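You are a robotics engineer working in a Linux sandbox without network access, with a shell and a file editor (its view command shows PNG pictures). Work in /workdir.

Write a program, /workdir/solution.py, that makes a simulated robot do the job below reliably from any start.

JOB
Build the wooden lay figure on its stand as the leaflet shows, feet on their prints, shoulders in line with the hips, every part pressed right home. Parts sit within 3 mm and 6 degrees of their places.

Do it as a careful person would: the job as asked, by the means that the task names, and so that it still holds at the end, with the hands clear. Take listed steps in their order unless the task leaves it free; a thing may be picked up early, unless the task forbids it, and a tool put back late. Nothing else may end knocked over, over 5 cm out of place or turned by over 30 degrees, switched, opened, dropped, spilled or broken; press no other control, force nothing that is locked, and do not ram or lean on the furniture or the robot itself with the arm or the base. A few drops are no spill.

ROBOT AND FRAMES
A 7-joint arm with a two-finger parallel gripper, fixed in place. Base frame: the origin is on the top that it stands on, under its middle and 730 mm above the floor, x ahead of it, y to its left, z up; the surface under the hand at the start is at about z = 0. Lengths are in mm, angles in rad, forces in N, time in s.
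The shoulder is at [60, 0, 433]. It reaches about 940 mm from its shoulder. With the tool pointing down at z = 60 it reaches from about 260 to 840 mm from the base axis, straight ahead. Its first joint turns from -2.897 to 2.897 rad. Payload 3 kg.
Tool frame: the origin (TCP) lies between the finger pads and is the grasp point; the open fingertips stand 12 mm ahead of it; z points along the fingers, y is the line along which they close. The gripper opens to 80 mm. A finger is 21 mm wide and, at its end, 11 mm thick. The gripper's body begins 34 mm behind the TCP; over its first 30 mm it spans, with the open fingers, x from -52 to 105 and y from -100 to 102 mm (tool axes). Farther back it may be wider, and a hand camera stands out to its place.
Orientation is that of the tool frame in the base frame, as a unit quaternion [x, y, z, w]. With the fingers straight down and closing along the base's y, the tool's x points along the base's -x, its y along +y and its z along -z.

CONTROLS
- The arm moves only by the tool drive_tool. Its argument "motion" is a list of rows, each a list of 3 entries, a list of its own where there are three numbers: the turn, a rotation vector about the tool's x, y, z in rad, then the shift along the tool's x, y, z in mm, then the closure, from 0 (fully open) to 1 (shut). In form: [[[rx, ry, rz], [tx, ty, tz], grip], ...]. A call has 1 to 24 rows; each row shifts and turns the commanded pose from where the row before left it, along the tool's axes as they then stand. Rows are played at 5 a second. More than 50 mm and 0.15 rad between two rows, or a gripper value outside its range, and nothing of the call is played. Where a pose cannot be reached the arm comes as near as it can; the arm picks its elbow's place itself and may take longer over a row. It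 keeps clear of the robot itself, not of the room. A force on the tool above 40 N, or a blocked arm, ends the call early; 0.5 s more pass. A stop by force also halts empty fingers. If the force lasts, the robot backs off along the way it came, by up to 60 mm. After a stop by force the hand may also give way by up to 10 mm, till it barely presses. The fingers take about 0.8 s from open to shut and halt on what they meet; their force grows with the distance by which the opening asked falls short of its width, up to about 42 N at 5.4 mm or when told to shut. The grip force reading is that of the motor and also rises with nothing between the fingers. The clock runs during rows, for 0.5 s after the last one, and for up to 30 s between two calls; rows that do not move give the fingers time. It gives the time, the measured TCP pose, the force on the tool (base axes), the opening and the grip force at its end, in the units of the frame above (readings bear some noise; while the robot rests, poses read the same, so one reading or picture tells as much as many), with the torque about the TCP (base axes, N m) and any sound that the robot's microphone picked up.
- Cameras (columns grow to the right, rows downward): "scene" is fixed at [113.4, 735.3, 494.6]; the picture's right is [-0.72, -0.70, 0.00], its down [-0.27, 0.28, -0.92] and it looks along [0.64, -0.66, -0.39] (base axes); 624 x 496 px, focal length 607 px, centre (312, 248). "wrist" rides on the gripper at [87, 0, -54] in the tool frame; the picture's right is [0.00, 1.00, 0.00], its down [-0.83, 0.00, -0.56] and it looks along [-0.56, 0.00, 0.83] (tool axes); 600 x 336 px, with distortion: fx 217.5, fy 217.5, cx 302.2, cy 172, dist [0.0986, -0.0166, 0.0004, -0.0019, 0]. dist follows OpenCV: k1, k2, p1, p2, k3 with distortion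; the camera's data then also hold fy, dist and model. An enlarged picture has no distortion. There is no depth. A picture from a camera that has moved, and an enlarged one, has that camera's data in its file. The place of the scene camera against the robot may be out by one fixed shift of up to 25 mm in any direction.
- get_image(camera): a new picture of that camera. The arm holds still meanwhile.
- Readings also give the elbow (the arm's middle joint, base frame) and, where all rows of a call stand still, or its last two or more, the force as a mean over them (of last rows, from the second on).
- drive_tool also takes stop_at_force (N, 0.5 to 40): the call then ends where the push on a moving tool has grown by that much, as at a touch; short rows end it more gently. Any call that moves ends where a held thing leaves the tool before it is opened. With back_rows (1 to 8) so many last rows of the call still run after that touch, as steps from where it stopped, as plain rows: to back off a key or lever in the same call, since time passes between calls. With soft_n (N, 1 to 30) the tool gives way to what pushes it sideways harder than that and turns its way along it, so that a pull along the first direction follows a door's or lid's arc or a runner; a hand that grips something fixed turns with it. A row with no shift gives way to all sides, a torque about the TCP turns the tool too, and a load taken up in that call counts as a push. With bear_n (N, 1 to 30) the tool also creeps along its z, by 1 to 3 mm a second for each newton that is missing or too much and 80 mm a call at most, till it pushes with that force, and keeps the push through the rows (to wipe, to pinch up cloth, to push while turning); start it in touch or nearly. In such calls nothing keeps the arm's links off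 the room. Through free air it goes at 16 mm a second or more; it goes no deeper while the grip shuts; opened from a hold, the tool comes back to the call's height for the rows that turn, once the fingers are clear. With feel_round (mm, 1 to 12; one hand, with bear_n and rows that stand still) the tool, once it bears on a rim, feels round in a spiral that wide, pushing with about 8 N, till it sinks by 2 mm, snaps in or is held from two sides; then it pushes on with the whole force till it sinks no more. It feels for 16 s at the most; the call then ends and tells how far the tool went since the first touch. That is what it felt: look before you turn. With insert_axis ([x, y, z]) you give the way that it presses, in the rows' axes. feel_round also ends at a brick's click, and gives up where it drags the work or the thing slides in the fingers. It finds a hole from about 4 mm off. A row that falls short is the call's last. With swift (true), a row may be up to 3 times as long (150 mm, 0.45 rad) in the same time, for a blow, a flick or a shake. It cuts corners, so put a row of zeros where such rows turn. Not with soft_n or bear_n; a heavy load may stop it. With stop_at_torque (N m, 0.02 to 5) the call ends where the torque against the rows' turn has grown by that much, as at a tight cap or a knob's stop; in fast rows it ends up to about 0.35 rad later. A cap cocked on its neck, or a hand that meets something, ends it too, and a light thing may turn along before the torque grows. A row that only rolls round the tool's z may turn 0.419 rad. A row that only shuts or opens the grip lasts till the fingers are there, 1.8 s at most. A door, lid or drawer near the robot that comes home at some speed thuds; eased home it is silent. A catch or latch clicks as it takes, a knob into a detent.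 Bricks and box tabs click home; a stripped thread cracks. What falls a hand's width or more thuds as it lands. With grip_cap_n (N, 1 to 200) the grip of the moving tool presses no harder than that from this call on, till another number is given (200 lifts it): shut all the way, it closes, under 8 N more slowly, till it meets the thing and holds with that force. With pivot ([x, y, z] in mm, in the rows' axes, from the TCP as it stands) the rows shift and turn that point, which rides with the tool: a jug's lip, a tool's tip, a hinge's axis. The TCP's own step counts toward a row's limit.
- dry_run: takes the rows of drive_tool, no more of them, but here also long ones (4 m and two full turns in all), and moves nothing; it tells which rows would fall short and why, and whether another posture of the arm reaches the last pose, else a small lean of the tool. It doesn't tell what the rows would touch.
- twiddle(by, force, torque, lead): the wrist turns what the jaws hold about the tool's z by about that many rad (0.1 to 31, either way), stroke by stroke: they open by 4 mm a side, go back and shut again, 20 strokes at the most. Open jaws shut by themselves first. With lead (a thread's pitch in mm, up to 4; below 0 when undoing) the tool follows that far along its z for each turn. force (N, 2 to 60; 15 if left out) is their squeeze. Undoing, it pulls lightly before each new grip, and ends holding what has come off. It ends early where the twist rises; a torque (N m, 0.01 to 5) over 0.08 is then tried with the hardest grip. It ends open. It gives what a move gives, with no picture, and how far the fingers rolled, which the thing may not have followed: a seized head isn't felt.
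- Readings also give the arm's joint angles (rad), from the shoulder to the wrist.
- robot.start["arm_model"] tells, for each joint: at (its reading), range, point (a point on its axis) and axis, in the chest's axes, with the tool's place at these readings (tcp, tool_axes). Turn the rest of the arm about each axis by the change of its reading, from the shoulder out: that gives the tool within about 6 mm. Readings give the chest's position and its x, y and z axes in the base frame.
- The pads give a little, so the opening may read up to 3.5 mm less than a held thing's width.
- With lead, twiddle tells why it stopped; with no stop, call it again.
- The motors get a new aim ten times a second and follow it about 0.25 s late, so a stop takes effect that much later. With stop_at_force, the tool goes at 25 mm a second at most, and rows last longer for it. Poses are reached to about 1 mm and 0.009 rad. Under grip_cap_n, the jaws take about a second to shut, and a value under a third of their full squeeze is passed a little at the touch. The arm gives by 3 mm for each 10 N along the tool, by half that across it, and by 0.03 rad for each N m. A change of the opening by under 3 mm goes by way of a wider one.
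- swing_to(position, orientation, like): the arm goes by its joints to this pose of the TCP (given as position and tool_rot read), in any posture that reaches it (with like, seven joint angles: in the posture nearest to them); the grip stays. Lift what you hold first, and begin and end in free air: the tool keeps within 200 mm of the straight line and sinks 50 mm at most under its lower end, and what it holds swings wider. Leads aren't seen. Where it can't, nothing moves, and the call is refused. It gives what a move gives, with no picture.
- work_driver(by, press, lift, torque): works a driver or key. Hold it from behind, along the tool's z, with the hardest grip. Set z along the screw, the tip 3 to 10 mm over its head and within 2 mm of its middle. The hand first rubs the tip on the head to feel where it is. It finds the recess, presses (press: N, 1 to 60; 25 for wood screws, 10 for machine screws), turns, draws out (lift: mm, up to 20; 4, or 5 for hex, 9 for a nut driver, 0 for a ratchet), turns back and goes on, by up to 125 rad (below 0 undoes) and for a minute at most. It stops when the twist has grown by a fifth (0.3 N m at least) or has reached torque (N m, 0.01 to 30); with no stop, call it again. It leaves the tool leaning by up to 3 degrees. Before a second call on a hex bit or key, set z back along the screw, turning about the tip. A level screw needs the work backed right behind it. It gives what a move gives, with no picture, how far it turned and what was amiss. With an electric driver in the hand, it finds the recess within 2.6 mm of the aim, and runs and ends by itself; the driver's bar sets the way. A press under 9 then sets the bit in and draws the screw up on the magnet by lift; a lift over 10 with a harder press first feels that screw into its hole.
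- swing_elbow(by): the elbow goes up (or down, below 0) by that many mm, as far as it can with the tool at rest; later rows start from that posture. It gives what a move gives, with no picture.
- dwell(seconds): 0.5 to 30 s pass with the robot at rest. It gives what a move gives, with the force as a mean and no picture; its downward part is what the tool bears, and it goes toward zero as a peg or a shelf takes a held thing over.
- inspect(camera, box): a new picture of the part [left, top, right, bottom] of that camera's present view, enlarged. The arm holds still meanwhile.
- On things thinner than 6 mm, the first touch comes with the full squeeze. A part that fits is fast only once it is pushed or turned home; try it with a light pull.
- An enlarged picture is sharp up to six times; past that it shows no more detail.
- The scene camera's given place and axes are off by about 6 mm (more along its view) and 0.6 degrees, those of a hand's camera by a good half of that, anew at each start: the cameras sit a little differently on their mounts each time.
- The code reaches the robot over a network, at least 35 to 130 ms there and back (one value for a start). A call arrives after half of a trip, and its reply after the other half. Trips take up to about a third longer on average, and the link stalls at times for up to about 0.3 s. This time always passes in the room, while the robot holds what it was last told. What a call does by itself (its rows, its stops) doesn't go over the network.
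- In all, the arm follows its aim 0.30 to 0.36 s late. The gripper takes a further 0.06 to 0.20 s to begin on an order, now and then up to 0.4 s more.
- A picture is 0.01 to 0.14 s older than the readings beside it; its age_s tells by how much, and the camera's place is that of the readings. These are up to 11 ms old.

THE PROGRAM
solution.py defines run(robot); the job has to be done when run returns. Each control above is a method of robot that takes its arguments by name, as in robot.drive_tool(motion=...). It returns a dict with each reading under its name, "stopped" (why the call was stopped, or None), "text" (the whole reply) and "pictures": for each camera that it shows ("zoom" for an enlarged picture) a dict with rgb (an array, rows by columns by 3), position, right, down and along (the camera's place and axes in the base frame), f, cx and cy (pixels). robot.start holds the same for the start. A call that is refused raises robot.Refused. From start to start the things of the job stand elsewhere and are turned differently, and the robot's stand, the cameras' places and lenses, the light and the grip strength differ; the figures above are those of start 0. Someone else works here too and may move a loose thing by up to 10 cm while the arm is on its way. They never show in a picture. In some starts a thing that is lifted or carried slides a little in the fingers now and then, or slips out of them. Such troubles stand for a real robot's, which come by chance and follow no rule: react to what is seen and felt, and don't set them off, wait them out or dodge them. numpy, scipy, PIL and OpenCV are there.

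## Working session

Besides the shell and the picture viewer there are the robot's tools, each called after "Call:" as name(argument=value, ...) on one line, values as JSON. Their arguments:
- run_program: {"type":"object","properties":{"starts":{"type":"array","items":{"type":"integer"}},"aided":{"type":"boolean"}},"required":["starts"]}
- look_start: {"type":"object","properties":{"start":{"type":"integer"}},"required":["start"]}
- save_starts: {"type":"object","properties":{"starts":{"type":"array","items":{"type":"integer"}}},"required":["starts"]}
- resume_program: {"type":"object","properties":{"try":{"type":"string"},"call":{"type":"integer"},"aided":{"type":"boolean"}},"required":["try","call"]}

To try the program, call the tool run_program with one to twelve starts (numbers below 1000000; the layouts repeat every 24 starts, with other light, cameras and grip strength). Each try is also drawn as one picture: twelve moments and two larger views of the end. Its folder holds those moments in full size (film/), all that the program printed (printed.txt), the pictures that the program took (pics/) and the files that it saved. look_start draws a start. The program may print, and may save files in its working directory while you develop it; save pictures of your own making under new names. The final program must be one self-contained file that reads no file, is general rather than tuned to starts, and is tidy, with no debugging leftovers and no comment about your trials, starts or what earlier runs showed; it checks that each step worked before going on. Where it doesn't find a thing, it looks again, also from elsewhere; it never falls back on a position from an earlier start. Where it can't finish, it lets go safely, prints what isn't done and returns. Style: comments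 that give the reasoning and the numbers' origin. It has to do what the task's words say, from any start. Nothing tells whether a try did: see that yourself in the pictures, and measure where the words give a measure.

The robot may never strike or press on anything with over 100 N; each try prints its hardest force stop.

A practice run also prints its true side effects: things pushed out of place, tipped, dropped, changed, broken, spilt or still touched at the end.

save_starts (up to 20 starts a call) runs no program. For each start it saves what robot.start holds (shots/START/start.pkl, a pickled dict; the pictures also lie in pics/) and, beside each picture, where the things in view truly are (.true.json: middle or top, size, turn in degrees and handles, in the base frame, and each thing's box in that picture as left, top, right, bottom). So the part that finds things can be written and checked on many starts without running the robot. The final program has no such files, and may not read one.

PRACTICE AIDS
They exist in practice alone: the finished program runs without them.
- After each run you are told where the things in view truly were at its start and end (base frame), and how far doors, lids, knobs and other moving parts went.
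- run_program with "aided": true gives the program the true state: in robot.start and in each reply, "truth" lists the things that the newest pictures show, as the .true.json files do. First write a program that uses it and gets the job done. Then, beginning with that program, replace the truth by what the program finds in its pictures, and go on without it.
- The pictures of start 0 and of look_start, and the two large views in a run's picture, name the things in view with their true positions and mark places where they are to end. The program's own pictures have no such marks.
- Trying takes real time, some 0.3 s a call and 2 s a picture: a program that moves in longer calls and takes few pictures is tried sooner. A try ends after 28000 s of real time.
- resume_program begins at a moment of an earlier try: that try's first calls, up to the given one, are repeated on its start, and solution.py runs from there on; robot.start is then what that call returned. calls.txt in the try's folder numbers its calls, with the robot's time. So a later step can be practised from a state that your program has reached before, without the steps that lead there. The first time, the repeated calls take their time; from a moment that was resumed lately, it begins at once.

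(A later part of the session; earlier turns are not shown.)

```bash
cd /workdir && cat src/c_fit.py src/d_robot.py
```

```text
# ---------------------------------------------------------------------------
# Fitting shapes to the edges in pictures.
# ---------------------------------------------------------------------------
class View:
    """A picture without distortion, with the camera's pose and the hand's state at that moment."""

    def __init__(self, name, picture, eye, tool, opening):
        self.name, self.eye, self.tool, self.opening = name, eye, tool, opening
        self.rgb = np.asarray(picture["rgb"], np.uint8)
        self.f = picture["f"]
        self.middle = np.array([picture["cx"], picture["cy"]]) - 0.5  # pixel centres at whole numbers
        self.size = np.array(self.rgb.shape[1::-1])

    @cached_property
    def smooth(self):
        return cv2.GaussianBlur(self.rgb.astype(np.float32), (0, 0), 0.7)

    def project(self, points):
        local = apply(inv(self.eye), points)
        return self.f * local[..., :2] / np.maximum(local[..., 2:], 1) + self.middle

    def shows(self, pixels, border=0):
        return ((pixels >= border) & (pixels <= self.size - 1 - border)).all(-1)

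    def grain(self, point):
        """The size of a pixel at the point, in mm."""
        return apply(inv(self.eye), point)[2] / self.f

    def rays(self, pixels):
        flat = (np.asarray(pixels) - self.middle) / self.f
        return np.concatenate([flat, np.ones_like(flat[..., :1])], -1) @ self.eye[:3, :3].T

    def on_level(self, pixels, z):
        rays = self.rays(pixels)
        return self.eye[:3, 3] + rays * (z - self.eye[2, 3]) / np.minimum(rays[..., 2:], -1e-3)

    def draw(self, shape, where, stuffs=(LIGHT, DARK, STEEL), mask=None):
        """The shape's silhouette as a mask."""
        mask = np.zeros(self.rgb.shape[:2], np.uint8) if mask is None else mask
        blocks = [b for b, stuff in shape.blocks if stuff in stuffs]
        if blocks:
            pixels = np.clip(self.project(apply(where, np.concatenate(blocks))), -3e4, 3e4)
            for corners in np.split((pixels * 8).astype(np.int32), np.cumsum([len(b) for b in blocks])[:-1]):
                cv2.fillConvexPoly(mask, cv2.convexHull(corners), 1, shift=3)
        return mask

    def edges_across(self, pixels, normals, reach, stuff):
        """The four best edges on a line of +-reach pixels through each point: (offsets, strengths 0..1)."""
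        along = np.arange(-reach - 2, reach + 3)
        sideways = normals[:, ::-1] * [1, -1]
        colours = 0
        for aside in (-1.5, 0, 1.5):
            at = (pixels + aside * sideways)[:, None] + along[:, None] * normals[:, None]
            colours = colours + cv2.remap(self.smooth, at.astype(np.float32), None, cv2.INTER_LINEAR,
                                          borderMode=cv2.BORDER_REPLICATE) / 3
        light, warmth = colours.mean(2), colours[..., 0] - colours[..., 2]
        level = ndimage.uniform_filter1d(light, 9, axis=1)[:, 1:-1] + 25
        fall = warmth[:, :-2] - warmth[:, 2:]
        # Wood is warmer than nearly all that lies behind it, so a rise in warmth counts for less there.
        fall = np.where((stuff <= DARK)[:, None] & (fall < 0), 0.5 * fall, fall)
        slope = np.hypot(light[:, :-2] - light[:, 2:], 1.2 * fall) / level
        before, here, after = slope[:, :-2], slope[:, 1:-1], slope[:, 2:]
        peaks = np.where((here >= before) & (here > after), here, 0)
        best = np.argsort(-peaks, 1)[:, :4]
        before, here, after, peak = (np.take_along_axis(v, best, 1) for v in (before, here, after, peaks))
        between = np.clip(0.5 * (before - after) / np.minimum(before - 2 * here + after, -1e-9), -0.5, 0.5)
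        # A contrast of 8 % counts half: about that of the mat's grid lines; the parts' outlines have 30 % or more.
        return best - reach + between, peak ** 2 / (peak ** 2 + 0.08 ** 2) * np.sqrt(peak / (
            peak.max(1, keepdims=True) + 1e-9))


class Body:
    """A shape with a pose in the base frame or, when held, in the tool frame.

    `doubt` says how far the pose may be off: three shifts and three turns, in the axes `about`.
    """

    def __init__(self, shape, where, doubt=(5, 5, 5, 0.2, 0.2, 0.2), held=False, about=np.eye(4)):
        self.shape, self.pose, self.held = shape, where.copy(), held
        self.doubt, self.about, self.expected = np.array(doubt, float), about, where.copy()
        self.support, self.spread, self.seen = 0.0, self.doubt, 0

    def place_in(self, view):
        return view.tool @ self.pose if self.held else self.pose


def hidden(view, points, blockers):
    """Which points lie behind one of the blockers, each a shape with its pose."""
    eye, result = view.eye[:3, 3], np.zeros(len(points), bool)
    sight = unit(points - eye)
    for shape, place in blockers:
        if norm(np.cross(sight, apply(place, shape.centre) - eye)).min(initial=1e9) < shape.radius:
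            back = inv(place)
            result |= shape.hides(apply(back, eye), apply(back, points))
    return result


def outline_in(view, body, blockers, most=140):
    """The body's visible edge points: own coordinates, pixels, outward normals, weights and stuff."""
    where, eye = body.place_in(view), view.eye[:3, 3]
    k, rim = body.shape.outline(apply(inv(where), eye), most)
    points = apply(where, body.shape.points[k])
    pixels = view.project(points)
    keep = view.shows(pixels, 3) & ~hidden(view, points, blockers)
    k, rim, points, pixels = k[keep], rim[keep], points[keep], pixels[keep]
    tangents = unit(view.project(points + 0.1 * body.shape.tangents[k] @ where[:3, :3].T) - pixels)
    normals = tangents[:, ::-1] * [1, -1]
    outward = view.project(points + 0.1 * (body.shape.left[k] + body.shape.right[k]) @ where[:3, :3].T) - pixels
    normals *= np.where((normals * outward).sum(1) < 0, -1, 1)[:, None]
    stuff = np.where(rim, body.shape.stuff[k], MARK)
    return body.shape.points[k], pixels, normals, np.where(rim, 1.0, 0.35), stuff


def fit(bodies, views, searches, others=(), cameras=None):
    """Move the bodies till their outlines lie on edges in all the views.

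    `searches` gives, round by round, how many mm to look to either side. `others` only hide things.
    `cameras` maps a camera's name to the doubt in its own pose; the corrections found are returned.
    """
    cameras = cameras or {}
    names, first_view = list(cameras), 6 * (len(bodies) + len(cameras))
    fixes = {name: np.eye(4) for name in names}
    # Each view may also be displaced by the noise of the pose readings, about 0.1 mm.
    doubts = np.concatenate([b.doubt for b in bodies] + [cameras[n] for n in names] + [[0.12] * 2 * len(views)])
    prior = np.diag(1 / doubts ** 2)
    for search in searches:
        rows, offsets, strengths, weights, owners, grain = [], [], [], [], [], []
        for v, view in enumerate(views):
            hand = hand_blockers(view)
            for b, body in enumerate(bodies):
                blockers = hand + [(o.shape, o.place_in(view)) for o in [*bodies, *others] if o is not body]
                own, pixels, normals, weight, stuff = outline_in(view, body, blockers)
                if len(own) < 5:
                    continue
                to_camera = inv(view.eye) @ body.place_in(view)
                x = apply(to_camera, own)
                mm = x[:, 2].mean() / view.f  # mm per pixel
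                offset, strength = view.edges_across(pixels, normals, int(np.clip(search / mm, 2, 40)) + 1, stuff)
                push = np.c_[normals, -(normals * x[:, :2]).sum(1) / x[:, 2]] * (view.f * mm / x[:, 2:])
                row = np.zeros((len(own), len(doubts)))
                own_push = push @ (to_camera @ body.about)[:3, :3]
                row[:, 6 * b:6 * b + 6] = np.c_[own_push, np.cross(apply(inv(body.about), own), own_push)]
                if view.name in cameras:
                    c = 6 * (len(bodies) + names.index(view.name))
                    row[:, c:c + 6] = -np.c_[push, np.cross(x, push)]
                if not (body.held and view.name == "wrist"):
                    row[:, first_view + 2 * v:first_view + 2 * v + 2] = normals
                rows.append(row), offsets.append(offset * mm), strengths.append(strength), weights.append(weight)
                owners.append(np.full(len(own), b)), grain.append(np.full(len(own), np.hypot(0.12, 0.7 * mm)))
        if not rows:
            break
        rows, offsets, strengths, weights, owners, grain = map(
            np.concatenate, (rows, offsets, strengths, weights, owners, grain))
        so_far = np.concatenate([unstep(inv(b.expected @ b.about) @ b.pose @ b.about) for b in bodies]
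                                + [unstep(fixes[n]) for n in names] + [np.zeros(2 * len(views))])
        change = np.zeros(len(doubts))
        # Every edge near a point pulls on it; the window narrows so that the consistent ones win.
        for width in np.geomspace(0.6 * search, 0.15 * search, 8):
            width = np.maximum(width, grain)
            near = strengths * np.exp(-0.5 * ((offsets - (rows @ change)[:, None]) / width[:, None]) ** 2)
            total = near.sum(1) + 1e-9
            # Neighbouring points err together: about four of them tell as much as one.
            pull = weights * total / (total + 0.25) / (4 * width ** 2)
            info = rows.T @ (rows * pull[:, None]) + prior
            change = np.linalg.solve(info, rows.T @ (pull * (near * offsets).sum(1) / total) - prior @ so_far)
        miss = (offsets - (rows @ change)[:, None]) / (1.6 * grain[:, None])
        agree = (strengths * np.exp(-0.5 * miss ** 2)).max(1)
        spread = np.sqrt(np.diag(np.linalg.inv(info)))
        for b, body in enumerate(bodies):
            body.pose = body.pose @ body.about @ step(change[6 * b:6 * b + 6]) @ inv(body.about)
            mine = weights * (owners == b)
            body.seen, body.spread = mine.sum(), spread[6 * b:6 * b + 6]
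            body.support = (mine * agree).sum() / (mine.sum() + 5)
        for n, name in enumerate(names):
            fix = step(change[6 * (len(bodies) + n):][:6])
            fixes[name] = fixes[name] @ fix
            for view in views:
                if view.name == name:
                    view.eye = view.eye @ fix
    return fixes


# ---------------------------------------------------------------------------
# The robot: its kinematics, its moves and its cameras.
# ---------------------------------------------------------------------------
DOWN = pose(np.diag([-1.0, 1.0, -1.0]))  # fingers down, closing along y
FULLY_OPEN = 80.0
TOUCH = 8.0  # N: well above the readings' noise, and too little to shift the mat


class Trouble(Exception):
    """A step did not work out; whoever catches this has to look again."""


class Kinematics:
    """The arm model of robot.start, for many postures at once."""

    def __init__(self, start):
        model, chest = start["arm_model"], pose(np.transpose(start["chest axes"]), start["chest position"])
        self.zero = np.array(model["at"])
        # The model is good to about 6 mm, so a little of each end of a joint's range is left unused.
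        self.low, self.high = (np.array(model["range"]) + [0.05, -0.05]).T
        self.points = apply(chest, model["point"])
        self.axes = unit(np.array(model["axis"]) @ chest[:3, :3].T)
        self.crosses = np.cross(np.eye(3), self.axes[:, None])
        self.tool = chest @ pose(np.transpose(model["tool_axes"]), model["tcp"])

    def forward(self, q):
        """For each posture: the tool's pose, a point on each joint's axis, and those axes."""
        moved, points, axes = np.tile(np.eye(4), (len(q), 1, 1)), [], []
        for point, axis, cross, angle in zip(self.points, self.axes, self.crosses, (q - self.zero).T[..., None, None]):
            rot = moved[:, :3, :3]
            points.append(rot @ point + moved[:, :3, 3])
            axes.append(rot @ axis)
            moved[:, :3, :3] = rot @ (np.eye(3) + np.sin(angle) * cross + (1 - np.cos(angle)) * (cross @ cross))
            moved[:, :3, 3] = points[-1] - moved[:, :3, :3] @ point
        return moved @ self.tool, np.stack(points, 1), np.stack(axes, 1)

    def guess(self, goals, twist):
        """Elbow up and facing the wrist, the last joint taking up the tool's heading."""
        wrist = goals[:, :3, 3] - 200 * goals[:, :3, 2] - self.points[0]
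        facing = np.arctan2(wrist[:, 1], wrist[:, 0])
        roll = facing - np.arctan2(goals[:, 1, 0] + goals[:, 0, 1], goals[:, 0, 0] - goals[:, 1, 1]) + np.pi - twist
        middle = (self.low[6] + self.high[6]) / 2
        q = np.tile([0, 0.4, 0, 1.9, 0, 0.9, 0], (len(goals), 1)) + np.outer(twist != 0, [0, 0, 0, 0.8, 0, -0.7, 0])
        q[:, 0], q[:, 4], q[:, 6] = facing, twist, (roll - middle + np.pi) % (2 * np.pi) - np.pi + middle
        return q

    def solve(self, goals, seed=None, twist=0.0):
        """Postures for the tool poses, and the strain of each: 0 is easy, 1 is awkward, inf is out of reach.

        They lie near the `seed` posture or, without one, have the forearm rolled by about `twist`.
        """
        goals = np.reshape(goals, (-1, 4, 4))
        twist = np.broadcast_to(twist, len(goals))
        q = self.guess(goals, twist) if seed is None else np.tile(seed, (len(goals), 1))
        for round_ in range(32):
            tools, points, axes = self.forward(q)
            # Lengths are counted in units of 300 mm, about a link, to weigh as much as angles.
            miss = np.c_[(goals - tools)[:, :3, 3] / 300, rotvec(goals[:, :3, :3] @ tools[:, :3, :3].swapaxes(1, 2))]
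            rates = np.concatenate([np.cross(axes, tools[:, None, :3, 3] - points) / 300, axes], 2)
            agility = rates.swapaxes(1, 2) @ rates
            if seed is not None and abs(miss).max() < 1e-4:
                break
            urge = (rates @ miss[..., None])[..., 0]
            rates = rates * ~((q <= self.low) & (urge < 0) | (q >= self.high) & (urge > 0))[..., None]
            # The spare joint keeps the elbow up and the forearm as asked; the last rounds only close the gap.
            wish = np.zeros_like(q)
            if seed is None and round_ < 20:
                wish[:, 2], wish[:, 4] = -0.3 * q[:, 2] * (twist == 0), 0.1 * (twist - q[:, 4])
            rest = miss - (wish[:, None] @ rates)[:, 0]
            damped = rates.swapaxes(1, 2) @ rates + 1e-3 * np.eye(6)
            change = wish + (rates @ np.linalg.solve(damped, rest[..., None]))[..., 0]
            q = np.clip(q + change * np.minimum(1, 0.35 / (abs(change).max(1, keepdims=True) + 1e-9)),
                        self.low, self.high)
        agility = np.sqrt(np.maximum(np.linalg.eigvalsh(agility)[:, 0], 0))
        to_limit = np.minimum(q - self.low, self.high - q).min(1)
        strain = np.clip(1 - agility / 0.3, 0, 1) + 0.7 * np.clip(1 - to_limit / 0.3, 0, 1) + 0.3 * abs(q[:, 2])
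        return q, np.where((norm(miss) < 0.003) & (agility > 0.06), strain, np.inf)


def camera_pose(picture):
    u, _, v = np.linalg.svd(np.c_[picture["right"], picture["down"], picture["along"]])
    return pose(u @ v, picture["position"])


class Robot:
    """The controls, with the latest readings and what is known of the cameras' true places."""

    def __init__(self, controls):
        self.controls, self.lenses = controls, controls.start["pictures"]
        self.kinematics = Kinematics(controls.start)
        self.sounds, self.closure = [], 0.0
        self.read(controls.start)
        self.given_mount = inv(self.tool) @ camera_pose(self.lenses["wrist"])
        self.mount = self.given_mount
        self.scene_eye = camera_pose(self.lenses["scene"])

    def read(self, reply):
        self.tool = pose(Rotation.from_quat(reply["tool_rot"]).as_matrix(), reply["position"])
        self.q, self.opening = np.array(reply["joint angles"]), reply["grip_width"]
        self.force, self.stopped = np.array(reply["force"]), reply["stopped"]
        self.sounds += [line for line in reply["text"].splitlines() if line.startswith("heard")]

    def rows_to(self, goal, pace):
        """Rows for a straight move of at most `pace` mm a row. They count from the measured pose."""
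        way, spin = (goal - self.tool)[:3, 3], rotvec(inv(self.tool) @ goal)
        count = int(max(norm(way) / pace, norm(spin) / 0.1)) + 1
        return [[(spin / count).tolist(), (way / count @ (self.tool @ turn(spin * i / count))[:3, :3]).tolist(),
                 self.closure] for i in range(count)]

    def play(self, rows, **options):
        """Play the rows; True if they ran to their end."""
        for first in range(0, len(rows), 24):
            self.read(self.controls.drive_tool(motion=rows[first:first + 24], **options))
            if self.stopped:
                return False
        return True

    def pause(self, count=1):
        return [[[0, 0, 0], [0, 0, 0], self.closure]] * count

    def drive(self, goal, pace=20.0, **options):
        return self.play(self.rows_to(goal, pace) + self.pause(), **options)

    def feel_to(self, goal, pace=5.0):
        """A straight move among things, which stops at a touch."""
        if not self.drive(goal, pace, stop_at_force=TOUCH):
            raise Trouble(f"a move was stopped ({self.stopped})")

    def settle(self, goal, point, within=0.35):
        """A move ends up to 1 mm off. The readings show that, so shift by what a point of the tool still lacks."""
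        for _ in range(4):
            left = apply(goal, point) - apply(self.tool, point)
            if norm(left) < within:
                break
            self.feel_to(shift(*left) @ self.tool)

    def open_to(self, width):
        closure = float(np.clip(1 - width / FULLY_OPEN, 0, 1))
        if closure != self.closure:
            self.closure = closure
            self.play(self.pause(3))

    def swing(self, goal, q):
        try:
            self.read(self.controls.swing_to(position=goal[:3, 3].tolist(), like=q.tolist(),
                                             orientation=Rotation.from_matrix(goal[:3, :3]).as_quat().tolist()))
        except self.controls.Refused as refusal:
            if abs(q - self.q).max() < 0.6:
                raise Trouble(f"the arm refused a swing ({refusal})") from refusal
            self.swing_joints((self.q + q) / 2)  # a long arc strays too far from its chord, but its halves don't
            self.swing(goal, q)
        if self.stopped:
            raise Trouble(f"a swing was stopped ({self.stopped})")

    def swing_joints(self, q):
        self.swing(self.kinematics.forward(q[None])[0][0], q)

    def eye(self, camera):
        return self.tool @ self.mount if camera == "wrist" else self.scene_eye

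    def look(self, point=None, half=0.0, camera="wrist"):
        """A picture of `half` mm above and below a point or, without one, of all that the camera sees."""
        lens = self.lenses[camera]
        size = np.array(np.shape(lens["rgb"])[1::-1])
        middle, extent = size / 2, size / 2
        if point is not None:
            local = apply(inv(self.eye(camera)), point)
            flat = local[:2] / max(local[2], 1)
            k1, k2 = lens.get("dist", (0, 0))[:2]
            spread = min(flat @ flat, 2.5)  # that of the wrist picture's corners
            middle = lens["f"] * flat * (1 + k1 * spread + k2 * spread ** 2) + [lens["cx"], lens["cy"]]
            extent = extent * np.clip(half * lens["f"] / max(local[2], 1) / extent[1], 1 / 6, 1)
            middle = np.clip(middle, extent, size - extent)
        corners = np.round(np.r_[middle - extent, middle + extent]).astype(int).tolist()
        picture = self.controls.inspect(camera=camera, box=corners)["pictures"]["zoom"]
        if camera == "wrist":
            # The camera's axes come with more digits than the tool's.
            self.tool = pose((camera_pose(picture) @ inv(self.given_mount))[:3, :3], self.tool[:3, 3])
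        return View(camera, picture, self.eye(camera), self.tool, self.opening)
```

```bash
cd /workdir && cat src/e_space.py src/f_find.py src/g_parts.py
```

```text
# ---------------------------------------------------------------------------
# Keeping clear of things.
# ---------------------------------------------------------------------------
FAR = 30.0   # clearances are not told apart beyond this
ROOMY = 14.0  # enough for a swing, which may stray some mm from the posture asked for
TIGHT = 2.5  # the least for a straight move: a part's place and the hand's are each good to about 1 mm
CRUISE = TABLE_LEVEL + 100  # swings pass over the tallest loose part (82 mm), in case one has been moved


def box_gaps(x, y, z, boxes):
    """The distance of each point from the nearest of the boxes; 0 inside."""
    squares = 0
    for along, (low, high) in zip((x, y, z), boxes.T.astype(np.float32)):
        squares = squares + np.maximum(np.maximum(low[:, None] - along, along - high[:, None]), 0) ** 2
    return np.sqrt(squares.min(0))


def gaps_to_hand(x, y, z, opening):
    """For points in the tool frame."""
    return np.minimum(box_gaps(x, abs(y) - np.float32(opening / 2), z, FINGER_BOXES), box_gaps(x, y, z, PALM_BOXES))


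@cache
def hand_corners(opening):
    finger = FINGER_BOXES + [0, opening / 2, 0]
    return np.concatenate([grid(*corners.T) for corners in (*finger, *finger * [1, -1, 1], *PALM_BOXES)])


def on_mat(points, margin=0.0):
    """For points in the bench's frame."""
    within = (points[..., :2] > MAT_LOW - margin) & (points[..., :2] < MAT_HIGH + margin)
    return within[..., 0] & within[..., 1]


class Space:
    """What the robot has to keep clear of: the table, the mat and clouds of points, each with a margin."""

    def __init__(self, kinematics, bench, clouds):
        self.kinematics, self.to_bench = kinematics, inv(bench)
        points = np.concatenate([points for points, _ in clouds])
        self.columns = np.ascontiguousarray(points.T, np.float32)
        self.margins = np.concatenate([np.full(len(points), margin) for points, margin in clouds])
        self.tree, self.sparse = cKDTree(points), cKDTree(thin(points, 10))

    def plus(self, points):
        """The same with one more obstacle for the hand, too small to matter to the arm."""
        more = copy(self)
        more.columns = np.hstack([self.columns, np.float32(points.T)])
        more.margins = np.r_[self.margins, np.zeros(len(points))]
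        return more

    def height(self, points):
        local = apply(self.to_bench, points)
        return local[..., 2] - np.where(on_mat(local, 1), MAT_LEVEL, TABLE_LEVEL)

    def hand_gap(self, tool, opening):
        back = inv(tool).astype(np.float32)
        x, y, z = back[:3, :3] @ self.columns + back[:3, 3:]
        # All of the hand lies within 120 mm of the tool's axis, and near the fingertips within 70 mm.
        near = np.flatnonzero((z < 13 + FAR) & (x * x + y * y < np.where(z < -3, *np.float32([120 + FAR, 70 + FAR]) ** 2)))
        gaps = gaps_to_hand(x[near], y[near], z[near], opening) - self.margins[near]
        # Brushing the table does no harm, so it may come nearer than other things.
        return min(gaps.min(initial=FAR), self.height(apply(tool, hand_corners(opening))).min() + 1.5)

    def load_gap(self, tool, load):
        """`load` is the skin of a held part in the tool frame."""
        points = apply(tool, load)
        gaps, k = self.tree.query(points, distance_upper_bound=FAR)
        return min((gaps - self.margins[np.minimum(k, len(self.margins) - 1)]).min(), self.height(points).min(), FAR)

    def link_gaps(self, q):
        """Forearm and wrist, as balls of 62 mm: the links' 55 mm and half the spacing of the sparse points."""
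        _, points, axes = self.kinematics.forward(q)
        elbow, wrist, last = points[:, 3], points[:, 4], points[:, 6]
        last = last + axes[:, 6] * ((wrist - last) * axes[:, 6]).sum(1, keepdims=True)
        balls = [wrist + share * (elbow - wrist) for share in (0, 0.15, 0.3, 0.45, 0.6, 0.8)]
        balls += [b + side * 65 * axes[:, 5] for b in balls[:3] for side in (-1, 1)] + [last, (wrist + last) / 2]
        balls = np.stack(balls, 1)
        gaps = np.minimum(self.sparse.query(balls, distance_upper_bound=62 + FAR)[0], self.height(balls))
        return np.minimum(gaps.min(1) - 62, FAR)

    def gap(self, tool, opening, load=None):
        return min(self.hand_gap(tool, opening), FAR if load is None else self.load_gap(tool, load))

    def in_the_open(self, tool, opening, load=None, slack=0.0):
        points = np.concatenate([hand_corners(opening)] + ([] if load is None else [load]))
        return (apply(self.to_bench @ tool, points)[:, 2].min() > CRUISE - slack
                and self.gap(tool, opening, load) > ROOMY + 2 - slack)

    def way_out(self, tool, q, opening, load=None, first=None):
        """The end (pose, posture) of a straight move from a tight place into the open, or None."""
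        back = -tool[:3, 2]
        ways = [back, EZ, back + EZ] + [np.r_[np.cos(a), np.sin(a), up] for up in (3.5, 1.7, 0.7) for a in circle(8)]
        least = min(self.gap(tool, opening, load) - 0.5, 4)
        for way in unit(np.array(ways if first is None else [first] + ways)):
            distance = 3
            while distance < 240:
                end = shift(*way * distance) @ tool
                gap = self.gap(end, opening, load)
                if gap < least:
                    break
                if distance > 25 and gap > ROOMY and self.in_the_open(end, opening, load):
                    postures, strain = self.kinematics.solve([shift(*way * distance / 2) @ tool, end], q)
                    if (np.isfinite(strain).all() and abs(postures - q).max() < 0.9
                            and (self.link_gaps(postures) > [4, ROOMY]).all()):
                        return end, postures[1]
                    break
                distance += np.clip(gap - least, min(distance, 7), 15)
        return None

    def can_swing(self, a, b, opening, load, least):
        # No point of the hand goes more than about 12 mm between two postures that are checked.
        count = int(abs(b - a) @ [900, 900, 500, 600, 330, 330, 130] / 12) + 2
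        postures = np.linspace(a, b, count)
        if self.link_gaps(postures).min() < least:
            return False
        tools = self.kinematics.forward(postures)[0]
        if tools[:, 2, 3].min() < tools[[0, -1], 2, 3].min() - 15:
            return False  # it would sag toward the parts
        order = np.argsort(np.arange(count) % 5, kind="stable")  # a coarse pass first finds most faults
        return all(self.gap(tool, opening, load) >= least for tool in tools[order])

    def route(self, start, end, opening, load=None):
        """Postures to swing through from one to another, as low as is clear; None if there is no way."""
        ends = np.array([start, end])
        tools = self.kinematics.forward(ends)[0]
        least = min(ROOMY - 2, min(self.gap(t, opening, load) for t in tools) - 1.5, self.link_gaps(ends).min() - 1.5)
        known = {}

        def clear(a, b):
            key = a.tobytes() + b.tobytes()
            if key not in known:
                known[key] = self.can_swing(a, b, opening, load, least)
            return known[key]

        def lifted(k, level):
            goal = shift(0, 0, max(level - tools[k, 2, 3], 0)) @ tools[k]
            return self.kinematics.solve(goal, ends[k])[0][0]  # the nearest posture will do

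        if clear(start, end):
            return [end]
        levels = np.arange(tools[:, 2, 3].min() + 45, 520, 45)
        for level in levels:
            up, over = lifted(0, level), lifted(1, level)
            for stops in ([up], [over], [up, over]):
                if all(map(clear, [start] + stops, stops + [end])):
                    return stops + [end]
        # Beside or under something: try detours through postures near the two ends, and high between them.
        chance = np.random.default_rng(0)
        firsts, lasts = [], []
        for _ in range(40):
            for found, home in ((firsts, start), (lasts, end)):
                q = home + chance.normal([0, -0.25, 0, 0, 0, 0, 0], [0.3, 0.25, 0.1, 0.35, 0.3, 0.3, 0.5])
                q = np.clip(q, self.kinematics.low, self.kinematics.high)
                if clear(home, q):
                    found.append(q)
            for a, b in [(a, b) for a in firsts[-4:] for b in lasts[-4:]]:
                high = (a + b) / 2 - [0, 0.3, 0, 0.2, 0, 0, 0]
                for stops in ([a, b], [a, high, b]):
                    if all(map(clear, stops, stops[1:])):
                        return stops + [end]
        return None


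# ---------------------------------------------------------------------------
# Finding things in pictures, without knowing where they are.
# ---------------------------------------------------------------------------
FLAT = (8, 8, 0.3, 0.002, 0.002, 0.2)  # the doubt in the pose of a thing that stands on a known level
FIXED = (0.01, 0.01, 0.01, 1e-5, 1e-5, 1e-5)


def warmth(view):
    """log(red / blue): hardly changed by shade. The table is about 0.45 above the mat, wood 0.7 or more."""
    return np.log((view.smooth[..., 0] + 8) / (view.smooth[..., 2] + 8))


def sample(view, image, points):
    """The image's values where the points show, NaN where they don't."""
    pixels = view.project(points)
    column, row = np.moveaxis(np.clip(np.round(pixels), 0, view.size - 1).astype(int), -1, 0)
    return np.where(view.shows(pixels), image[row, column], np.nan)


def ring(a, b, z, count=16):
    return np.c_[a * np.cos(circle(count)), b * np.sin(circle(count)), np.full(count, z)]


def best_fit(shape, starts, views, searches, doubt, others=(), **options):
    """Fit from each of the starting poses and keep the best."""
    bodies = [Body(shape, start, doubt, **options) for start in starts]
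    for body in bodies:
        fit([body], views, searches, others)
    return max(bodies, key=lambda body: body.support)


def spot_stand(view, around, span):
    """The middle of a warm disc of the stand's size with the cool mat all round it, or None."""
    places = grid(np.arange(-span, span, 7.0) + around[0], np.arange(-span, span, 7.0) + around[1], [-TABLE_LEVEL])
    image = warmth(view)
    # Quartiles, since parts or a finger may cover some of either ring.
    inside = np.percentile(sample(view, image, places[:, None] + ring(48, 48, 0)), 25, axis=1)
    outside = np.percentile(sample(view, image, places[:, None] + ring(82, 82, MAT_LEVEL)), 70, axis=1)
    rise = np.nan_to_num(inside - outside)
    likely = np.flatnonzero(rise > 0.45)
    if not len(likely):
        return None
    best = places[likely[np.argmax((rise - outside)[likely])]]  # the leaflet's discs have warmer surroundings
    return places[likely][norm(places[likely] - best) < 30].mean(0)


def find_leaflet(views, bench):
    """The leaflet's pose, behind the mat where its two dark drawings fit best, or None."""
    x, y, yaw = grid(np.arange(-280, 281, 8), MAT_LOW[1] - np.arange(0, 140, 7), np.arange(-0.3, 0.31, 0.04)).T
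    places = bench @ turn(np.outer(yaw, EZ))
    places[:, :3, 3] = apply(bench, np.c_[x, y, np.full(len(x), TABLE_LEVEL)])
    total = 0
    for middle_x, middle_z, a, b in DRAWINGS:
        on_board = LEAFLET_LEAN @ shift(middle_x, 0, middle_z) @ swing(EZ, EY)
        rings = apply(on_board, np.r_[ring(a - 7, b - 7, 0, 10), ring(a + 7, b + 7, 0, 10)])
        points = rings @ places[:, :3, :3].swapaxes(1, 2) + places[:, None, :3, 3]
        for view in views:
            light = sample(view, np.log(view.smooth.mean(2) + 8), points)
            total = total + np.clip(np.nan_to_num(light[:, 10:] - light[:, :10]), -0.5, 0.5).mean(1)
    board = best_fit(LEAFLET, [places[np.argmax(total)]], views, (10, 5, 3), FLAT)
    return board.pose if board.support > 0.35 else None


# ---------------------------------------------------------------------------
# Finding the loose parts: which pixels show wood, what volume fits those
# pixels in all the views, and which part in which pose fits that volume.
# ---------------------------------------------------------------------------
class Part(Body):
    """A piece of the figure. `sure` says whether its kind and pose are beyond doubt."""

    def __init__(self, kind, where, doubt=FIXED, pinch=None):
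        """The doubt is in the base's axes about its middle or, if it is held, in the tool's about the `pinch`."""
        pivot = apply(where, SHAPES[kind].centre) if pinch is None else pinch
        super().__init__(SHAPES[kind], where, doubt, pinch is not None, inv(where) @ shift(*pivot))
        self.kind, self.sure, self.likely, self.merit = kind, False, False, 0.0

    def middle(self):
        return apply(self.pose, self.shape.centre)

    def twins(self, count=12):
        """Poses in which it looks just the same."""
        spins = circle({"foot": 1, "arm": 1, "pelvis": 2, "chest": 2}.get(self.kind, count))
        if len(spins) == count:  # a round part: begin with its y level, as fingers would close on it
            spins = spins + np.arctan2(self.pose[2, 1], self.pose[2, 0])
        return self.pose @ turn(np.outer(spins, EZ))

    def like(self, other, within):
        """Whether the other is of its kind and has no point more than `within` mm from its place on this one."""
        corners = np.c_[self.shape.corners, np.ones(len(self.shape.corners))].T
        return self.kind == other.kind and np.linalg.norm((self.twins(36) - other.pose) @ corners, axis=1).max(1).min() < within


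def floor_under(points):
    """The level of the mat or the table under points in the bench's frame."""
    return np.where(on_mat(points), MAT_LEVEL, TABLE_LEVEL)


def table_edges(views, bench):
    """The table's low and high corner in the bench's frame: beyond its edges the colour changes."""
    table, images = np.array([MAT_LOW - 400.0, MAT_HIGH + 400.0]), [warmth(view) for view in views]
    beyond = np.arange(14, 300, 3)
    for side, axis in ((1, 0), (1, 1), (0, 0)):  # the fourth edge is hidden by the leaflet
        edge = (MAT_LOW, MAT_HIGH)[side][axis] + (2 * side - 1) * beyond
        lines = grid(edge, np.linspace(MAT_LOW[1 - axis], MAT_HIGH[1 - axis], 40), [TABLE_LEVEL])
        lines = apply(bench, lines[:, [axis, 1 - axis, 2]]).reshape(len(beyond), -1, 3)
        colours = np.concatenate([sample(view, image, lines) for view, image in zip(views, images)], 1)
        rise = colours - colours[0]
        changed = (rise > 0.12).sum(1) > 0.6 * np.isfinite(rise).sum(1) + 5
        if changed.any():
            table[side, axis] = edge[np.argmax(changed)]
    return table


def evidence(view, bench, table, fixtures):
    """For each pixel: up to 1 if it shows loose wood, down to -1 if it shows none, 0 if there is no telling."""
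    pixels = np.dstack(np.meshgrid(*map(np.arange, view.size)))
    high, low = (apply(inv(bench), view.on_level(pixels, bench[2, 3] + z)) for z in (MAT_LEVEL, TABLE_LEVEL))
    covered, misleading = np.zeros((2, *pixels.shape[:2]), np.uint8)
    for shape, where in hand_blockers(view) + [(b.shape, b.place_in(view)) for b in fixtures]:
        if shape is not LEAFLET:
            view.draw(shape, where, mask=covered)
        if shape is not RACK:
            view.draw(shape, where, mask=misleading)
    covered, misleading = (cv2.dilate(mask, np.ones((5, 5))) > 0 for mask in (covered, misleading))
    desk = ((low[..., :2] > table[0] + 5) & (low[..., :2] < table[1] - 5)).all(-1) & ~misleading
    image, light = warmth(view), view.smooth[..., 1]
    mat, bare = on_mat(high, -5) & ~covered, desk & ~on_mat(high, 12) & ~covered
    if (mat | bare).sum() < 3000:
        return np.zeros(image.shape, np.float32)
    plain = np.percentile(image[bare], 30) if bare.sum() > 1500 else np.percentile(image[mat], 30) + 0.38
    # Shade warms the table a little and glare cools it, so its warmth is taken at each brightness.
    levels = np.arange(0, 256, 10)
    curve = [image[bare & (abs(light - level) < 6)] for level in levels]
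    curve = [min(np.percentile(c, 40), plain + 0.12 * (1 - level / 255)) if len(c) > 100 else plain
             for c, level in zip(curve, levels)]
    lead = np.interp(light, [110, 255], [0.38, 0.1])  # wood is that much warmer than an equally bright table
    wood = (image - np.interp(light, levels, curve) - 0.45 * lead) / (0.25 * lead)
    if mat.sum() > 1500:  # on the dark mat, brightness gives away even the wood that glare has bleached
        dark, cool = np.percentile(light[mat], 50), np.percentile(image[mat], 40)
        wood = np.where(mat, np.maximum((image - cool - 0.5) / 0.15, (light - 0.5 * dark - 115) / 25), wood)
    wood = cv2.morphologyEx(np.clip(wood, -1, 1).astype(np.float32), cv2.MORPH_CLOSE, np.ones((5, 5)))  # pins, slots
    return np.where(wood > 0, wood * desk, wood * ~covered * np.where(light > 240, 0.4, 1)).astype(np.float32)


class Hull:
    """A grid in the bench's frame: near 1 where all the views see wood, near -1 where some see none."""

    CELL = 2.5

    def __init__(self, views, maps, bench, low, high):
        self.origin = np.array(low, float)
        count = ((np.array(high) - low) / self.CELL).astype(int) + 1
        sums = np.zeros((*count[::-1], 2), np.float32)
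        for view, wood in zip(views, maps):
            both = np.dstack([np.maximum(wood, 0), np.maximum(-wood, 0)])
            lens = np.array([[view.f, 0, view.middle[0]], [0, view.f, view.middle[1]], [0, 0, 1]])
            for k in range(count[2]):
                level = inv(view.eye) @ bench @ shift(*self.origin + k * self.CELL * EZ)
                sums[k] += cv2.warpPerspective(both, lens @ (level[:3, [0, 1, 3]] * [self.CELL, self.CELL, 1]),
                                               count[:2].tolist(), flags=cv2.INTER_LINEAR | cv2.WARP_INVERSE_MAP)
        yes, no = sums.T
        # Two views must agree on wood, and one clear sight through a cell outweighs two of wood.
        self.values = np.full(count, -1, np.float32)
        self.values[1:-1, 1:-1, 1:-1] = ((yes - 2.5 * no - 1.2) / (yes + 2.5 * no + 1.2))[1:-1, 1:-1, 1:-1]

    def at(self, points):
        cells = np.moveaxis(np.round((points - self.origin) / self.CELL).astype(int), -1, 0)
        return self.values.ravel()[np.ravel_multi_index(cells, self.values.shape, mode="clip")]

    @staticmethod
    def matters(blob):
        """A lump of over 0.8 cm3 (the neck has 2.3) that doesn't float."""
        return len(blob) * Hull.CELL ** 3 > 800 and blob[:, 2].min() < MAT_LEVEL + 20

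    def blobs(self):
        """The points of each lump, the largest first."""
        labels = ndimage.label(self.values > 0.1)[0]
        points, mine = np.argwhere(labels) * self.CELL + self.origin, labels[labels > 0]
        return sorted(filter(self.matters, (points[mine == k] for k in np.unique(mine))), key=len, reverse=True)

    def search(self, shape, lie, blob, chance):
        """The pose, at rest and about as `lie` has it, in which the shape fills the most of the blob: (mm3, pose).

        Each round keeps the best of a few hundred poses and scatters new ones round them.
        """
        core, middle, count = shape.core, shape.core.mean(0), 300
        spins = turn(np.outer(chance.uniform(0, 2 * np.pi, count), EZ))
        rots = (spins @ turn(chance.normal(0, 0.25, (count, 3)) * (chance.random((count, 1)) < 0.5)) @ lie)[:, :3, :3]
        places = blob[chance.integers(len(blob), size=count)]
        places[::2] = blob.mean(0) + chance.normal(0, 2, (count // 2, 3))
        for scatter in np.geomspace(1, 0.15, 9):
            low = (shape.corners - middle) @ rots.swapaxes(1, 2) + places[:, None]
            places[:, 2] += (floor_under(low) - low[..., 2]).max(1)
            filled = self.at((core - middle) @ rots.swapaxes(1, 2) + places[:, None]).mean(1)
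            best = np.argsort(-filled)[:15]
            found = filled[best[0]] * shape.volume, pose(rots[best[0]], places[best[0]]) @ shift(*-middle)
            noise = scatter * chance.normal(size=(count, 6)) * (np.arange(count) >= len(best))[:, None]
            parents = np.resize(best, count)
            rots, places = turn(0.25 * noise[:, 3:])[:, :3, :3] @ rots[parents], places[parents] + 4 * noise[:, :3]
        return found


def lies(kind):
    """The ways in which a part can come to rest."""
    on_back, on_side = turn(np.pi / 2 * EX), turn(np.pi / 2 * EY)
    if kind == "arm":
        return [on_back, inv(on_back), turn(2 * EY), turn(-2 * EY)]
    return [np.eye(4), on_back] + {"foot": [on_side, inv(on_side)], "pelvis": [on_side], "chest": [on_side]}.get(kind, [])


class Finder:
    """Explains the wood in a set of views, part by part."""

    def __init__(self, views, bench, table, fixtures, chance):
        self.views, self.bench, self.known, self.chance = views, bench, list(fixtures), chance
        self.maps = [evidence(view, bench, table, fixtures) for view in views]

    def explain(self, part):
        self.known.append(part)
        for view, wood in zip(self.views, self.maps):
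            wood[(cv2.dilate(view.draw(part.shape, part.pose), np.ones((3, 3))) > 0) & (wood > 0)] = 0

    def nearest_views(self, point, count):
        usable = [v for v in self.views if v.shows(v.project(point), 5) and not hidden(v, point[None], hand_blockers(v))]
        return sorted(usable, key=lambda view: view.grain(point))[:count]

    def rate(self, kind, where):
        """The part, fitted from a first guess. Its merit grows with the wooden pixels that it accounts for."""
        part = Part(kind, where, (3, 3, 3, 0.15, 0.15, 0.15))
        fit([part], self.nearest_views(part.middle(), 6), (4, 2.5, 1.5), self.known)
        inside = np.concatenate([wood[view.draw(part.shape, part.pose, (LIGHT, DARK)) > 0] * view.grain(part.middle())
                                 for view, wood in zip(self.views, self.maps)])
        part.merit = inside.sum() * part.support
        part.likely = part.support > 0.42 and inside.sum() > 0.25 * abs(inside).sum() + 30
        return part

    def readings(self, hull, blob, kinds):
        """The parts and poses that the blob may be, the best first."""
        guesses = [(*hull.search(SHAPES[kind], lie, blob, self.chance), kind) for kind in kinds for lie in lies(kind)
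                   if SHAPES[kind].volume < 3.5 * len(blob) * hull.CELL ** 3]
        guesses.sort(key=lambda guess: -guess[0])
        tried = []
        for _, where, kind in guesses[:6]:
            # A hull hardly tells a part's two ends apart, so it is also tried turned round.
            middle = shift(*apply(where, SHAPES[kind].core.mean(0)))
            flips = [HALF_TURN] if kind == "foot" or kind != "arm" and where[2, 2] < 0.7 else []
            for flip in [np.eye(4)] + flips:
                start = Part(kind, self.bench @ middle @ flip @ inv(middle) @ where)
                if not any(start.like(other, 3) for other in tried):
                    tried.append(start)
        return sorted((self.rate(start.kind, start.pose) for start in tried), key=lambda part: -part.merit)

    def find(self, wanted, expected, low, high):
        """Parts for the list of kinds, as far as they are found, and the points of the lumps left over."""
        sites, strays = [], []
        for guess in expected:  # these need no search if they are still there
            part = self.rate(guess.kind, guess.pose)
            if part.likely and part.support > 0.5 and part.like(guess, 6):
                sites.append([part])
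                self.explain(part)
        blobs = Hull(self.views, self.maps, self.bench, low, high).blobs()
        while blobs:
            blob = blobs.pop(0)
            hull = Hull(self.views, self.maps, self.bench, blob.min(0) - 25, blob.max(0) + 25)
            blob = blob[hull.at(blob) > 0.1]  # what the parts found so far leave of it
            if Hull.matters(blob):
                site = [part for part in self.readings(hull, blob, set(wanted)) if part.likely]
                if site:
                    sites.append(site)
                    self.explain(site[0])
                    blobs.append(blob)
                else:
                    strays.append(apply(self.bench, blob))
        # The kit is known, so each site gets the kind that suits the whole best.
        choices = [[next((part for part in site if part.kind == kind), None) for kind in wanted] for site in sites]
        worth = np.reshape([[part.merit if part else 0 for part in row] for row in choices], (len(sites), len(wanted)))
        chosen = {i: choices[i][j] for i, j in zip(*linear_sum_assignment(-worth)) if choices[i][j]}
        for i, part in chosen.items():
            rival = max((other.merit for other in sites[i] if not other.like(part, 5)), default=0)
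            part.sure = part.support > 0.6 and rival < 0.8 * part.merit
        strays += [apply(site[0].pose, site[0].shape.skin) for i, site in enumerate(sites) if i not in chosen]
        return list(chosen.values()), strays
```

```bash
cd /workdir && cat src/h_world.py
```

```text
# ---------------------------------------------------------------------------
# What stands where, and how to go and look.
# ---------------------------------------------------------------------------
@cache
def figure_shape(built):
    lofts = [(apply(np.frombuffer(place).reshape(4, 4), rings), stuff)
             for kind, place in built for rings, stuff in SHAPES[kind].lofts]
    return Shape(PRINTS.lofts + DISC.lofts + lofts)


class World:
    def __init__(self, robot):
        self.robot, self.chance = robot, np.random.default_rng(0)
        self.bench = self.leaflet = self.held = None
        self.table = np.array([MAT_LOW - 400, MAT_HIGH + 40.0])  # in the bench's frame, till its edges are seen
        self.built = []  # (kind, place on the stand) of the parts that are home
        self.loose, self.strays, self.scene_aligned = None, [], False
        self.shunned = []  # tool poses at which something went wrong

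    def fixtures(self):
        """All but the loose parts, as bodies."""
        things = [(DISC, self.bench), (RACK, self.bench), (PLATE, np.eye(4))]
        things += [] if self.leaflet is None else [(LEAFLET, self.leaflet)]
        return [Body(shape, where, FIXED) for shape, where in things] + [
            Part(kind, self.bench @ place) for kind, place in self.built]

    def space(self, without=()):
        # Big things are sampled more coarsely, and get a margin for that.
        margins = {DISC: 1.0, RACK: 1.0, PLATE: 3.0, LEAFLET: 7.0}
        bodies = [b for b in self.fixtures() + (self.loose or []) if b not in without]
        clouds = [(apply(b.pose, b.shape.skin), margins.get(b.shape, 0.0)) for b in bodies]
        clouds += [(apply(self.bench, PRINTS.skin), 0.0), (apply(self.bench, MAT_RIM), -1.0)]
        clouds += [(points, 2.0) for points in self.strays]
        if self.leaflet is None:  # it may stand anywhere behind the mat
            wall = apply(LEAFLET_LEAN, grid(np.arange(-500, 501, 12), [0], np.arange(0, 310, 12)))
            clouds.append((apply(self.bench, wall + [0, MAT_LOW[1] - 5, TABLE_LEVEL]), 7.0))
        if self.loose is None:  # so may the parts, up to the height of the arms on their rack
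            lid = grid(np.arange(-420, 421, 14), np.arange(-260, 261, 14), [RACK_TOP[2, 3] + 10])
            clouds.append((apply(self.bench, lid), 7.0))
        # The room is unknown beyond the leaflet's back and the table's far end: keep out of there.
        heights = np.arange(0, 600, 20)
        fence = np.r_[grid(np.arange(-500, 501, 20), [MAT_LOW[1] - 270], heights),
                      grid([MAT_HIGH[0] + 170], np.arange(-420, 301, 20), heights)]
        return Space(self.robot.kinematics, self.bench, clouds + [(apply(self.bench, fence), 10.0)])

    def load(self):
        return None if self.held is None else apply(self.held.pose, self.held.shape.sparse_skin)

    def step_clear(self, space, first=None):
        """Move straight out into the open, unless the hand is there already."""
        robot = self.robot
        if not space.in_the_open(robot.tool, robot.opening, self.load(), slack=4):
            out = space.way_out(robot.tool, robot.q, robot.opening, self.load(), first)
            goal = out[0] if out else shift(*(40 * unit(EZ - robot.tool[:3, 2]))) @ robot.tool
            if not robot.drive(goal, 10):
                raise Trouble(f"the way out was stopped ({robot.stopped})")

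    def travel(self, space, goal, q):
        robot = self.robot
        self.step_clear(space)
        stops = space.route(robot.q, q, robot.opening, self.load())
        if stops is None:
            raise Trouble("there is no clear way for the arm")
        for stop in stops[:-1]:
            robot.swing_joints(stop)
        robot.swing(goal, q)

    def viewpoints(self, space, targets, distance, blockers):
        """Random clear poses that aim the wrist camera at a target: (pose, posture, cost, targets in sight)."""
        robot, count = self.robot, 320
        aims = targets[self.chance.integers(len(targets), size=count)]
        # Far out the tool has to lean outward, and close in toward the base, to be within reach.
        outward = np.cross(unit(aims * [1, 1, 0]), EZ) * np.interp(norm(aims[:, :2]), [200, 400, 700, 900],
                                                                   [-0.4, 0, 0, 0.5])[:, None]
        lean = outward + self.chance.normal(0, [0.25, 0.25, 0], (count, 3))
        tools = turn(lean) @ turn(np.outer(self.chance.uniform(0, 2 * np.pi, count), EZ)) @ DOWN
        sights = unit(self.chance.uniform([-0.4, -0.45, 1], [0.4, 0.25, 1], (count, 3)))  # above the fingers
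        reach = apply(robot.mount, sights * distance * self.chance.uniform(0.9, 1.25, (count, 1)))
        tools[:, :3, 3] = aims - (tools[:, :3, :3] @ reach[..., None])[..., 0]
        postures, strain = robot.kinematics.solve(tools)
        found = []
        for k in np.flatnonzero(np.isfinite(strain) & (space.link_gaps(postures) > ROOMY + 5)):
            if not space.in_the_open(tools[k], robot.opening, self.load(), slack=-3):
                continue
            view = View("wrist", robot.lenses["wrist"], tools[k] @ robot.mount, tools[k], robot.opening)
            seen = view.shows(view.project(targets), 12)
            held = [] if self.held is None else [(self.held.shape, tools[k] @ self.held.pose)]
            seen[seen] = ~hidden(view, targets[seen], hand_blockers(view) + held + blockers)
            found.append((tools[k], postures[k], strain[k] + norm(lean[k]), seen))
        return found

    def look_round(self, targets, distance, count, half=None, without=None, on_table=True, calibrating=False):
        """Pictures of the targets from `count` places, chosen to tell the most about where they are."""
        robot, space = self.robot, self.space()
        self.step_clear(space)
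        blockers = [(b.shape, b.pose) for b in self.fixtures() + (self.loose or []) if b is not without]
        options = []
        for tool, q, cost, seen in self.viewpoints(space, targets, distance, blockers):
            eye = tool @ robot.mount
            rays = targets - eye[:3, 3]
            if on_table:  # against the wooden floor a part hardly shows
                worth = seen * np.where(self.over_table(eye[:3, 3], rays), 1, 0.15)
            else:
                worth = seen * 1.0
            # How the picture of each target moves with the target, and with the camera on its mount.
            across = (np.eye(3) - unit(rays)[:, None] * unit(rays)[..., None]) * (
                worth * distance / norm(rays))[:, None, None]
            if calibrating:
                turning = np.cross(rays[:, None], eye[:3, :3].T).swapaxes(1, 2) / distance
                across = np.concatenate([across, across @ eye[:3, :3], across @ turning], 2)
            options.append((tool, q, cost, across.swapaxes(1, 2) @ across))
        chosen, known = [], 0.02 * np.eye(9 if calibrating else 3)
        for _ in range(min(count, len(options))):
            visited = [robot.q] + [option[1] for option in chosen]
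            gains = [np.linalg.slogdet(known + info)[1].mean() - 0.1 * cost - 0.03 * abs(q - visited).max(1).min()
                     for _, q, cost, info in options]
            chosen.append(options.pop(int(np.argmax(gains))))
            known = known + chosen[-1][3]
        views = []
        while chosen:
            tool, q, _, _ = chosen.pop(int(np.argmin([abs(option[1] - robot.q).sum() for option in chosen])))
            try:
                self.travel(space, tool, q)
            except Trouble:
                if robot.stopped:
                    raise
                continue  # the other pictures will have to do
            views.append(robot.look(None if half is None else targets.mean(0), half))
        if not views:
            raise Trouble("there is no place to look from")
        return views

    def over_table(self, eye, rays):
        """Which rays end on the table."""
        ends = eye + rays * (self.bench[2, 3] + TABLE_LEVEL - eye[2]) / np.minimum(rays[..., 2:], -1e-3)
        local = apply(inv(self.bench), ends)[..., :2]
        return ((local > self.table[0]) & (local < self.table[1])).all(-1)

    def figure(self, doubt):
        """The stand and what is built on it, as one body."""
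        return Body(figure_shape(tuple((kind, place.tobytes()) for kind, place in self.built)), self.bench, doubt)

    def find_stand(self):
        """Look for the stand from where the hand is; failing that, from higher up and facing other ways."""
        robot = self.robot
        for roll in (None, None, -0.8, -2.4, 0.8, -3.3, 1.8):
            if roll is not None:
                robot.swing_joints(np.r_[robot.q[:6], roll])
            middle = spot_stand(robot.look(), robot.tool[:3, 3], 650)
            if middle is not None:
                views = [robot.look(middle, 75)]
                disc = best_fit(DISC, [shift(*middle)], views, (12, 6, 3), FLAT)
                stand = best_fit(PRINTS, [shift(*disc.pose[:3, 3]) @ turn(a * EZ) for a in circle(18)], views,
                                 (4, 2, 1), (2, 2, *FLAT[2:]))
                if stand.support > 0.45:
                    self.bench = stand.pose
                    return
            if robot.tool[2, 3] < 400:
                robot.drive(shift(0, 0, 420 - robot.tool[2, 3]) @ robot.tool, 40)
        raise Trouble("the stand is nowhere to be seen")

    def calibrate_wrist(self):
        """Find the camera's true place on the hand from pictures of the stand's prints."""
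        views = self.look_round(self.bench[None, :3, 3] + [0, 0, 10], 205, 6, half=55, calibrating=True)
        stand = Body(Shape(PRINTS.lofts + DISC.lofts), self.bench, (8, 8, 2, 0.003, 0.003, 0.05))
        first = fit([stand], views, (9, 5), cameras={"wrist": (4, 4, 4, 0.01, 0.01, 0.01)})["wrist"]
        stand.shape = PRINTS
        second = fit([stand], views, (3, 1.5, 0.8, 0.5), cameras={"wrist": (3, 3, 3, 0.01, 0.01, 0.01)})["wrist"]
        if stand.support < 0.55:
            raise Trouble("the stand's prints don't fit the pictures")
        self.robot.mount = self.robot.mount @ first @ second
        self.bench = shift(*stand.pose[:3, 3]) @ turn(heading(stand.pose) * EZ)

    def find_leaflet(self):
        wall = apply(LEAFLET_LEAN, grid(np.arange(-320, 321, 80), [0], [50, 220])) + [0, MAT_LOW[1] - 45, TABLE_LEVEL]
        self.leaflet = find_leaflet(self.look_round(apply(self.bench, wall), 380, 3, on_table=False), self.bench)

    def wanted(self):
        """The kinds of the parts that should be lying about."""
        kinds = [kind for kind, places in STEPS for _ in places]
        for kind in [kind for kind, _ in self.built] + ([self.held.kind] if self.held else []):
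            kinds.remove(kind)
        return kinds

    def survey(self):
        """Find all the loose parts: from all round, then from nearby where in doubt."""
        wanted = self.wanted()
        for reach in (45, 160):  # how far beyond the mat to search
            low, high = np.maximum(MAT_LOW - reach, self.table[0]), np.minimum(MAT_HIGH + reach, self.table[1])
            targets = apply(self.bench, grid(*map(np.arange, low, high, (40, 40)), [TABLE_LEVEL + 20]))
            covered = [b.shape.inside(apply(inv(b.pose), targets), 5) for b in self.fixtures()]
            views = self.look_round(targets[~np.any(covered, 0)], 280, 10)
            self.check_bench(views)
            self.table = table_edges(views, self.bench)
            region = np.r_[low - 60, TABLE_LEVEL - 3], np.r_[high + 60, RACK_TOP[2, 3]]
            self.identify(views, wanted, region)
            doubts = [part.middle() for part in self.loose if not part.sure]
            if len(self.loose) < len(wanted):
                doubts += [points.mean(0) for points in self.strays[:4]]
            for point in doubts:
                views += self.look_round(point[None], 200, 3, half=60)
            if doubts:
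                self.identify(views, wanted, region)
            if len(self.loose) == len(wanted):
                return

    def identify(self, views, wanted, region):
        expected = [part for part in self.loose or [] if part.sure and part.kind != "arm"]
        expected += [Part("arm", self.bench @ slot) for slot in RACK_SLOTS if "arm" in wanted]
        finder = Finder(views, self.bench, self.table, self.fixtures(), self.chance)
        self.loose, self.strays = finder.find(wanted, expected, *region)

    def check_bench(self, views):
        """The bench is loose too; find it anew if it is no longer where it was."""
        figure = self.figure(FLAT)
        fit([figure], views, (5, 2.5), self.fixtures()[1:3])
        if figure.support < 0.4 or norm((figure.pose - self.bench)[:3, 3]) > 2:
            raise Trouble("the bench has moved")

    def align_scene(self):
        """Find the scene camera's true place from the things that the wrist camera has measured."""
        robot = self.robot
        views = [robot.look(camera="scene"), robot.look(self.bench[:3, 3], 130, "scene")]
        seen = spot_stand(views[0], self.bench[:3, 3], 110)
        if seen is None:
            return
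        for view in views:
            view.eye = shift(*self.bench[:3, 3] - seen) @ view.eye
        things = [self.figure(FIXED), Body(MAT, self.bench, FIXED), Body(RACK, self.bench, FIXED)]
        things += [Part(part.kind, part.pose, (0.4, 0.4, 0.4, 1e-5, 1e-5, 1e-5)) for part in self.loose if part.sure]
        fit(things, views, (14, 9, 6, 4, 2.5, 1.5), cameras={"scene": (25, 25, 25, 0.015, 0.015, 0.015)})
        self.scene_aligned = np.median([thing.support for thing in things if thing.seen > 20] or [0]) > 0.45
        if self.scene_aligned:
            robot.scene_eye = views[0].eye

    def close_views(self, point, half):
        """Enlarged pictures from where the hand is, and from the side if the scene camera can be trusted."""
        cameras = ["wrist", "scene"] if self.scene_aligned else ["wrist"]
        return [self.robot.look(point, half, camera) for camera in cameras]

    def check_parts(self):
        """Someone may have moved a part: its outline then frames the bare mat."""
        view = self.robot.look()
        wood = evidence(view, self.bench, self.table, self.fixtures())
        for part in self.loose:
            inside = wood[view.draw(part.shape, part.pose, (LIGHT, DARK)) > 0]
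            if inside.sum() < -0.4 * len(inside) - 15:
                raise Trouble(f"a {part.kind} is no longer where it was")

    def refit(self, part):
        """A resting part, measured again from close by."""
        seen = Part(part.kind, part.pose, (3, 3, 0.5, 0.03, 0.03, 0.1))
        others = self.fixtures() + [other for other in self.loose if other is not part]
        fit([seen], [self.robot.look(part.middle(), part.shape.radius + 15)], (3, 1.5, 0.8), others)
        if seen.support < 0.4 or not seen.like(part, 3.5):
            raise Trouble(f"the {part.kind} isn't as it was seen")
        return seen

    def due(self):
        """The kind of part that the leaflet asks for next, and its free places."""
        for kind, homes in STEPS:
            free = [home for home in homes if not any(home is taken for _, taken in self.built)]
            if free:
                return kind, free
        return None, []
```

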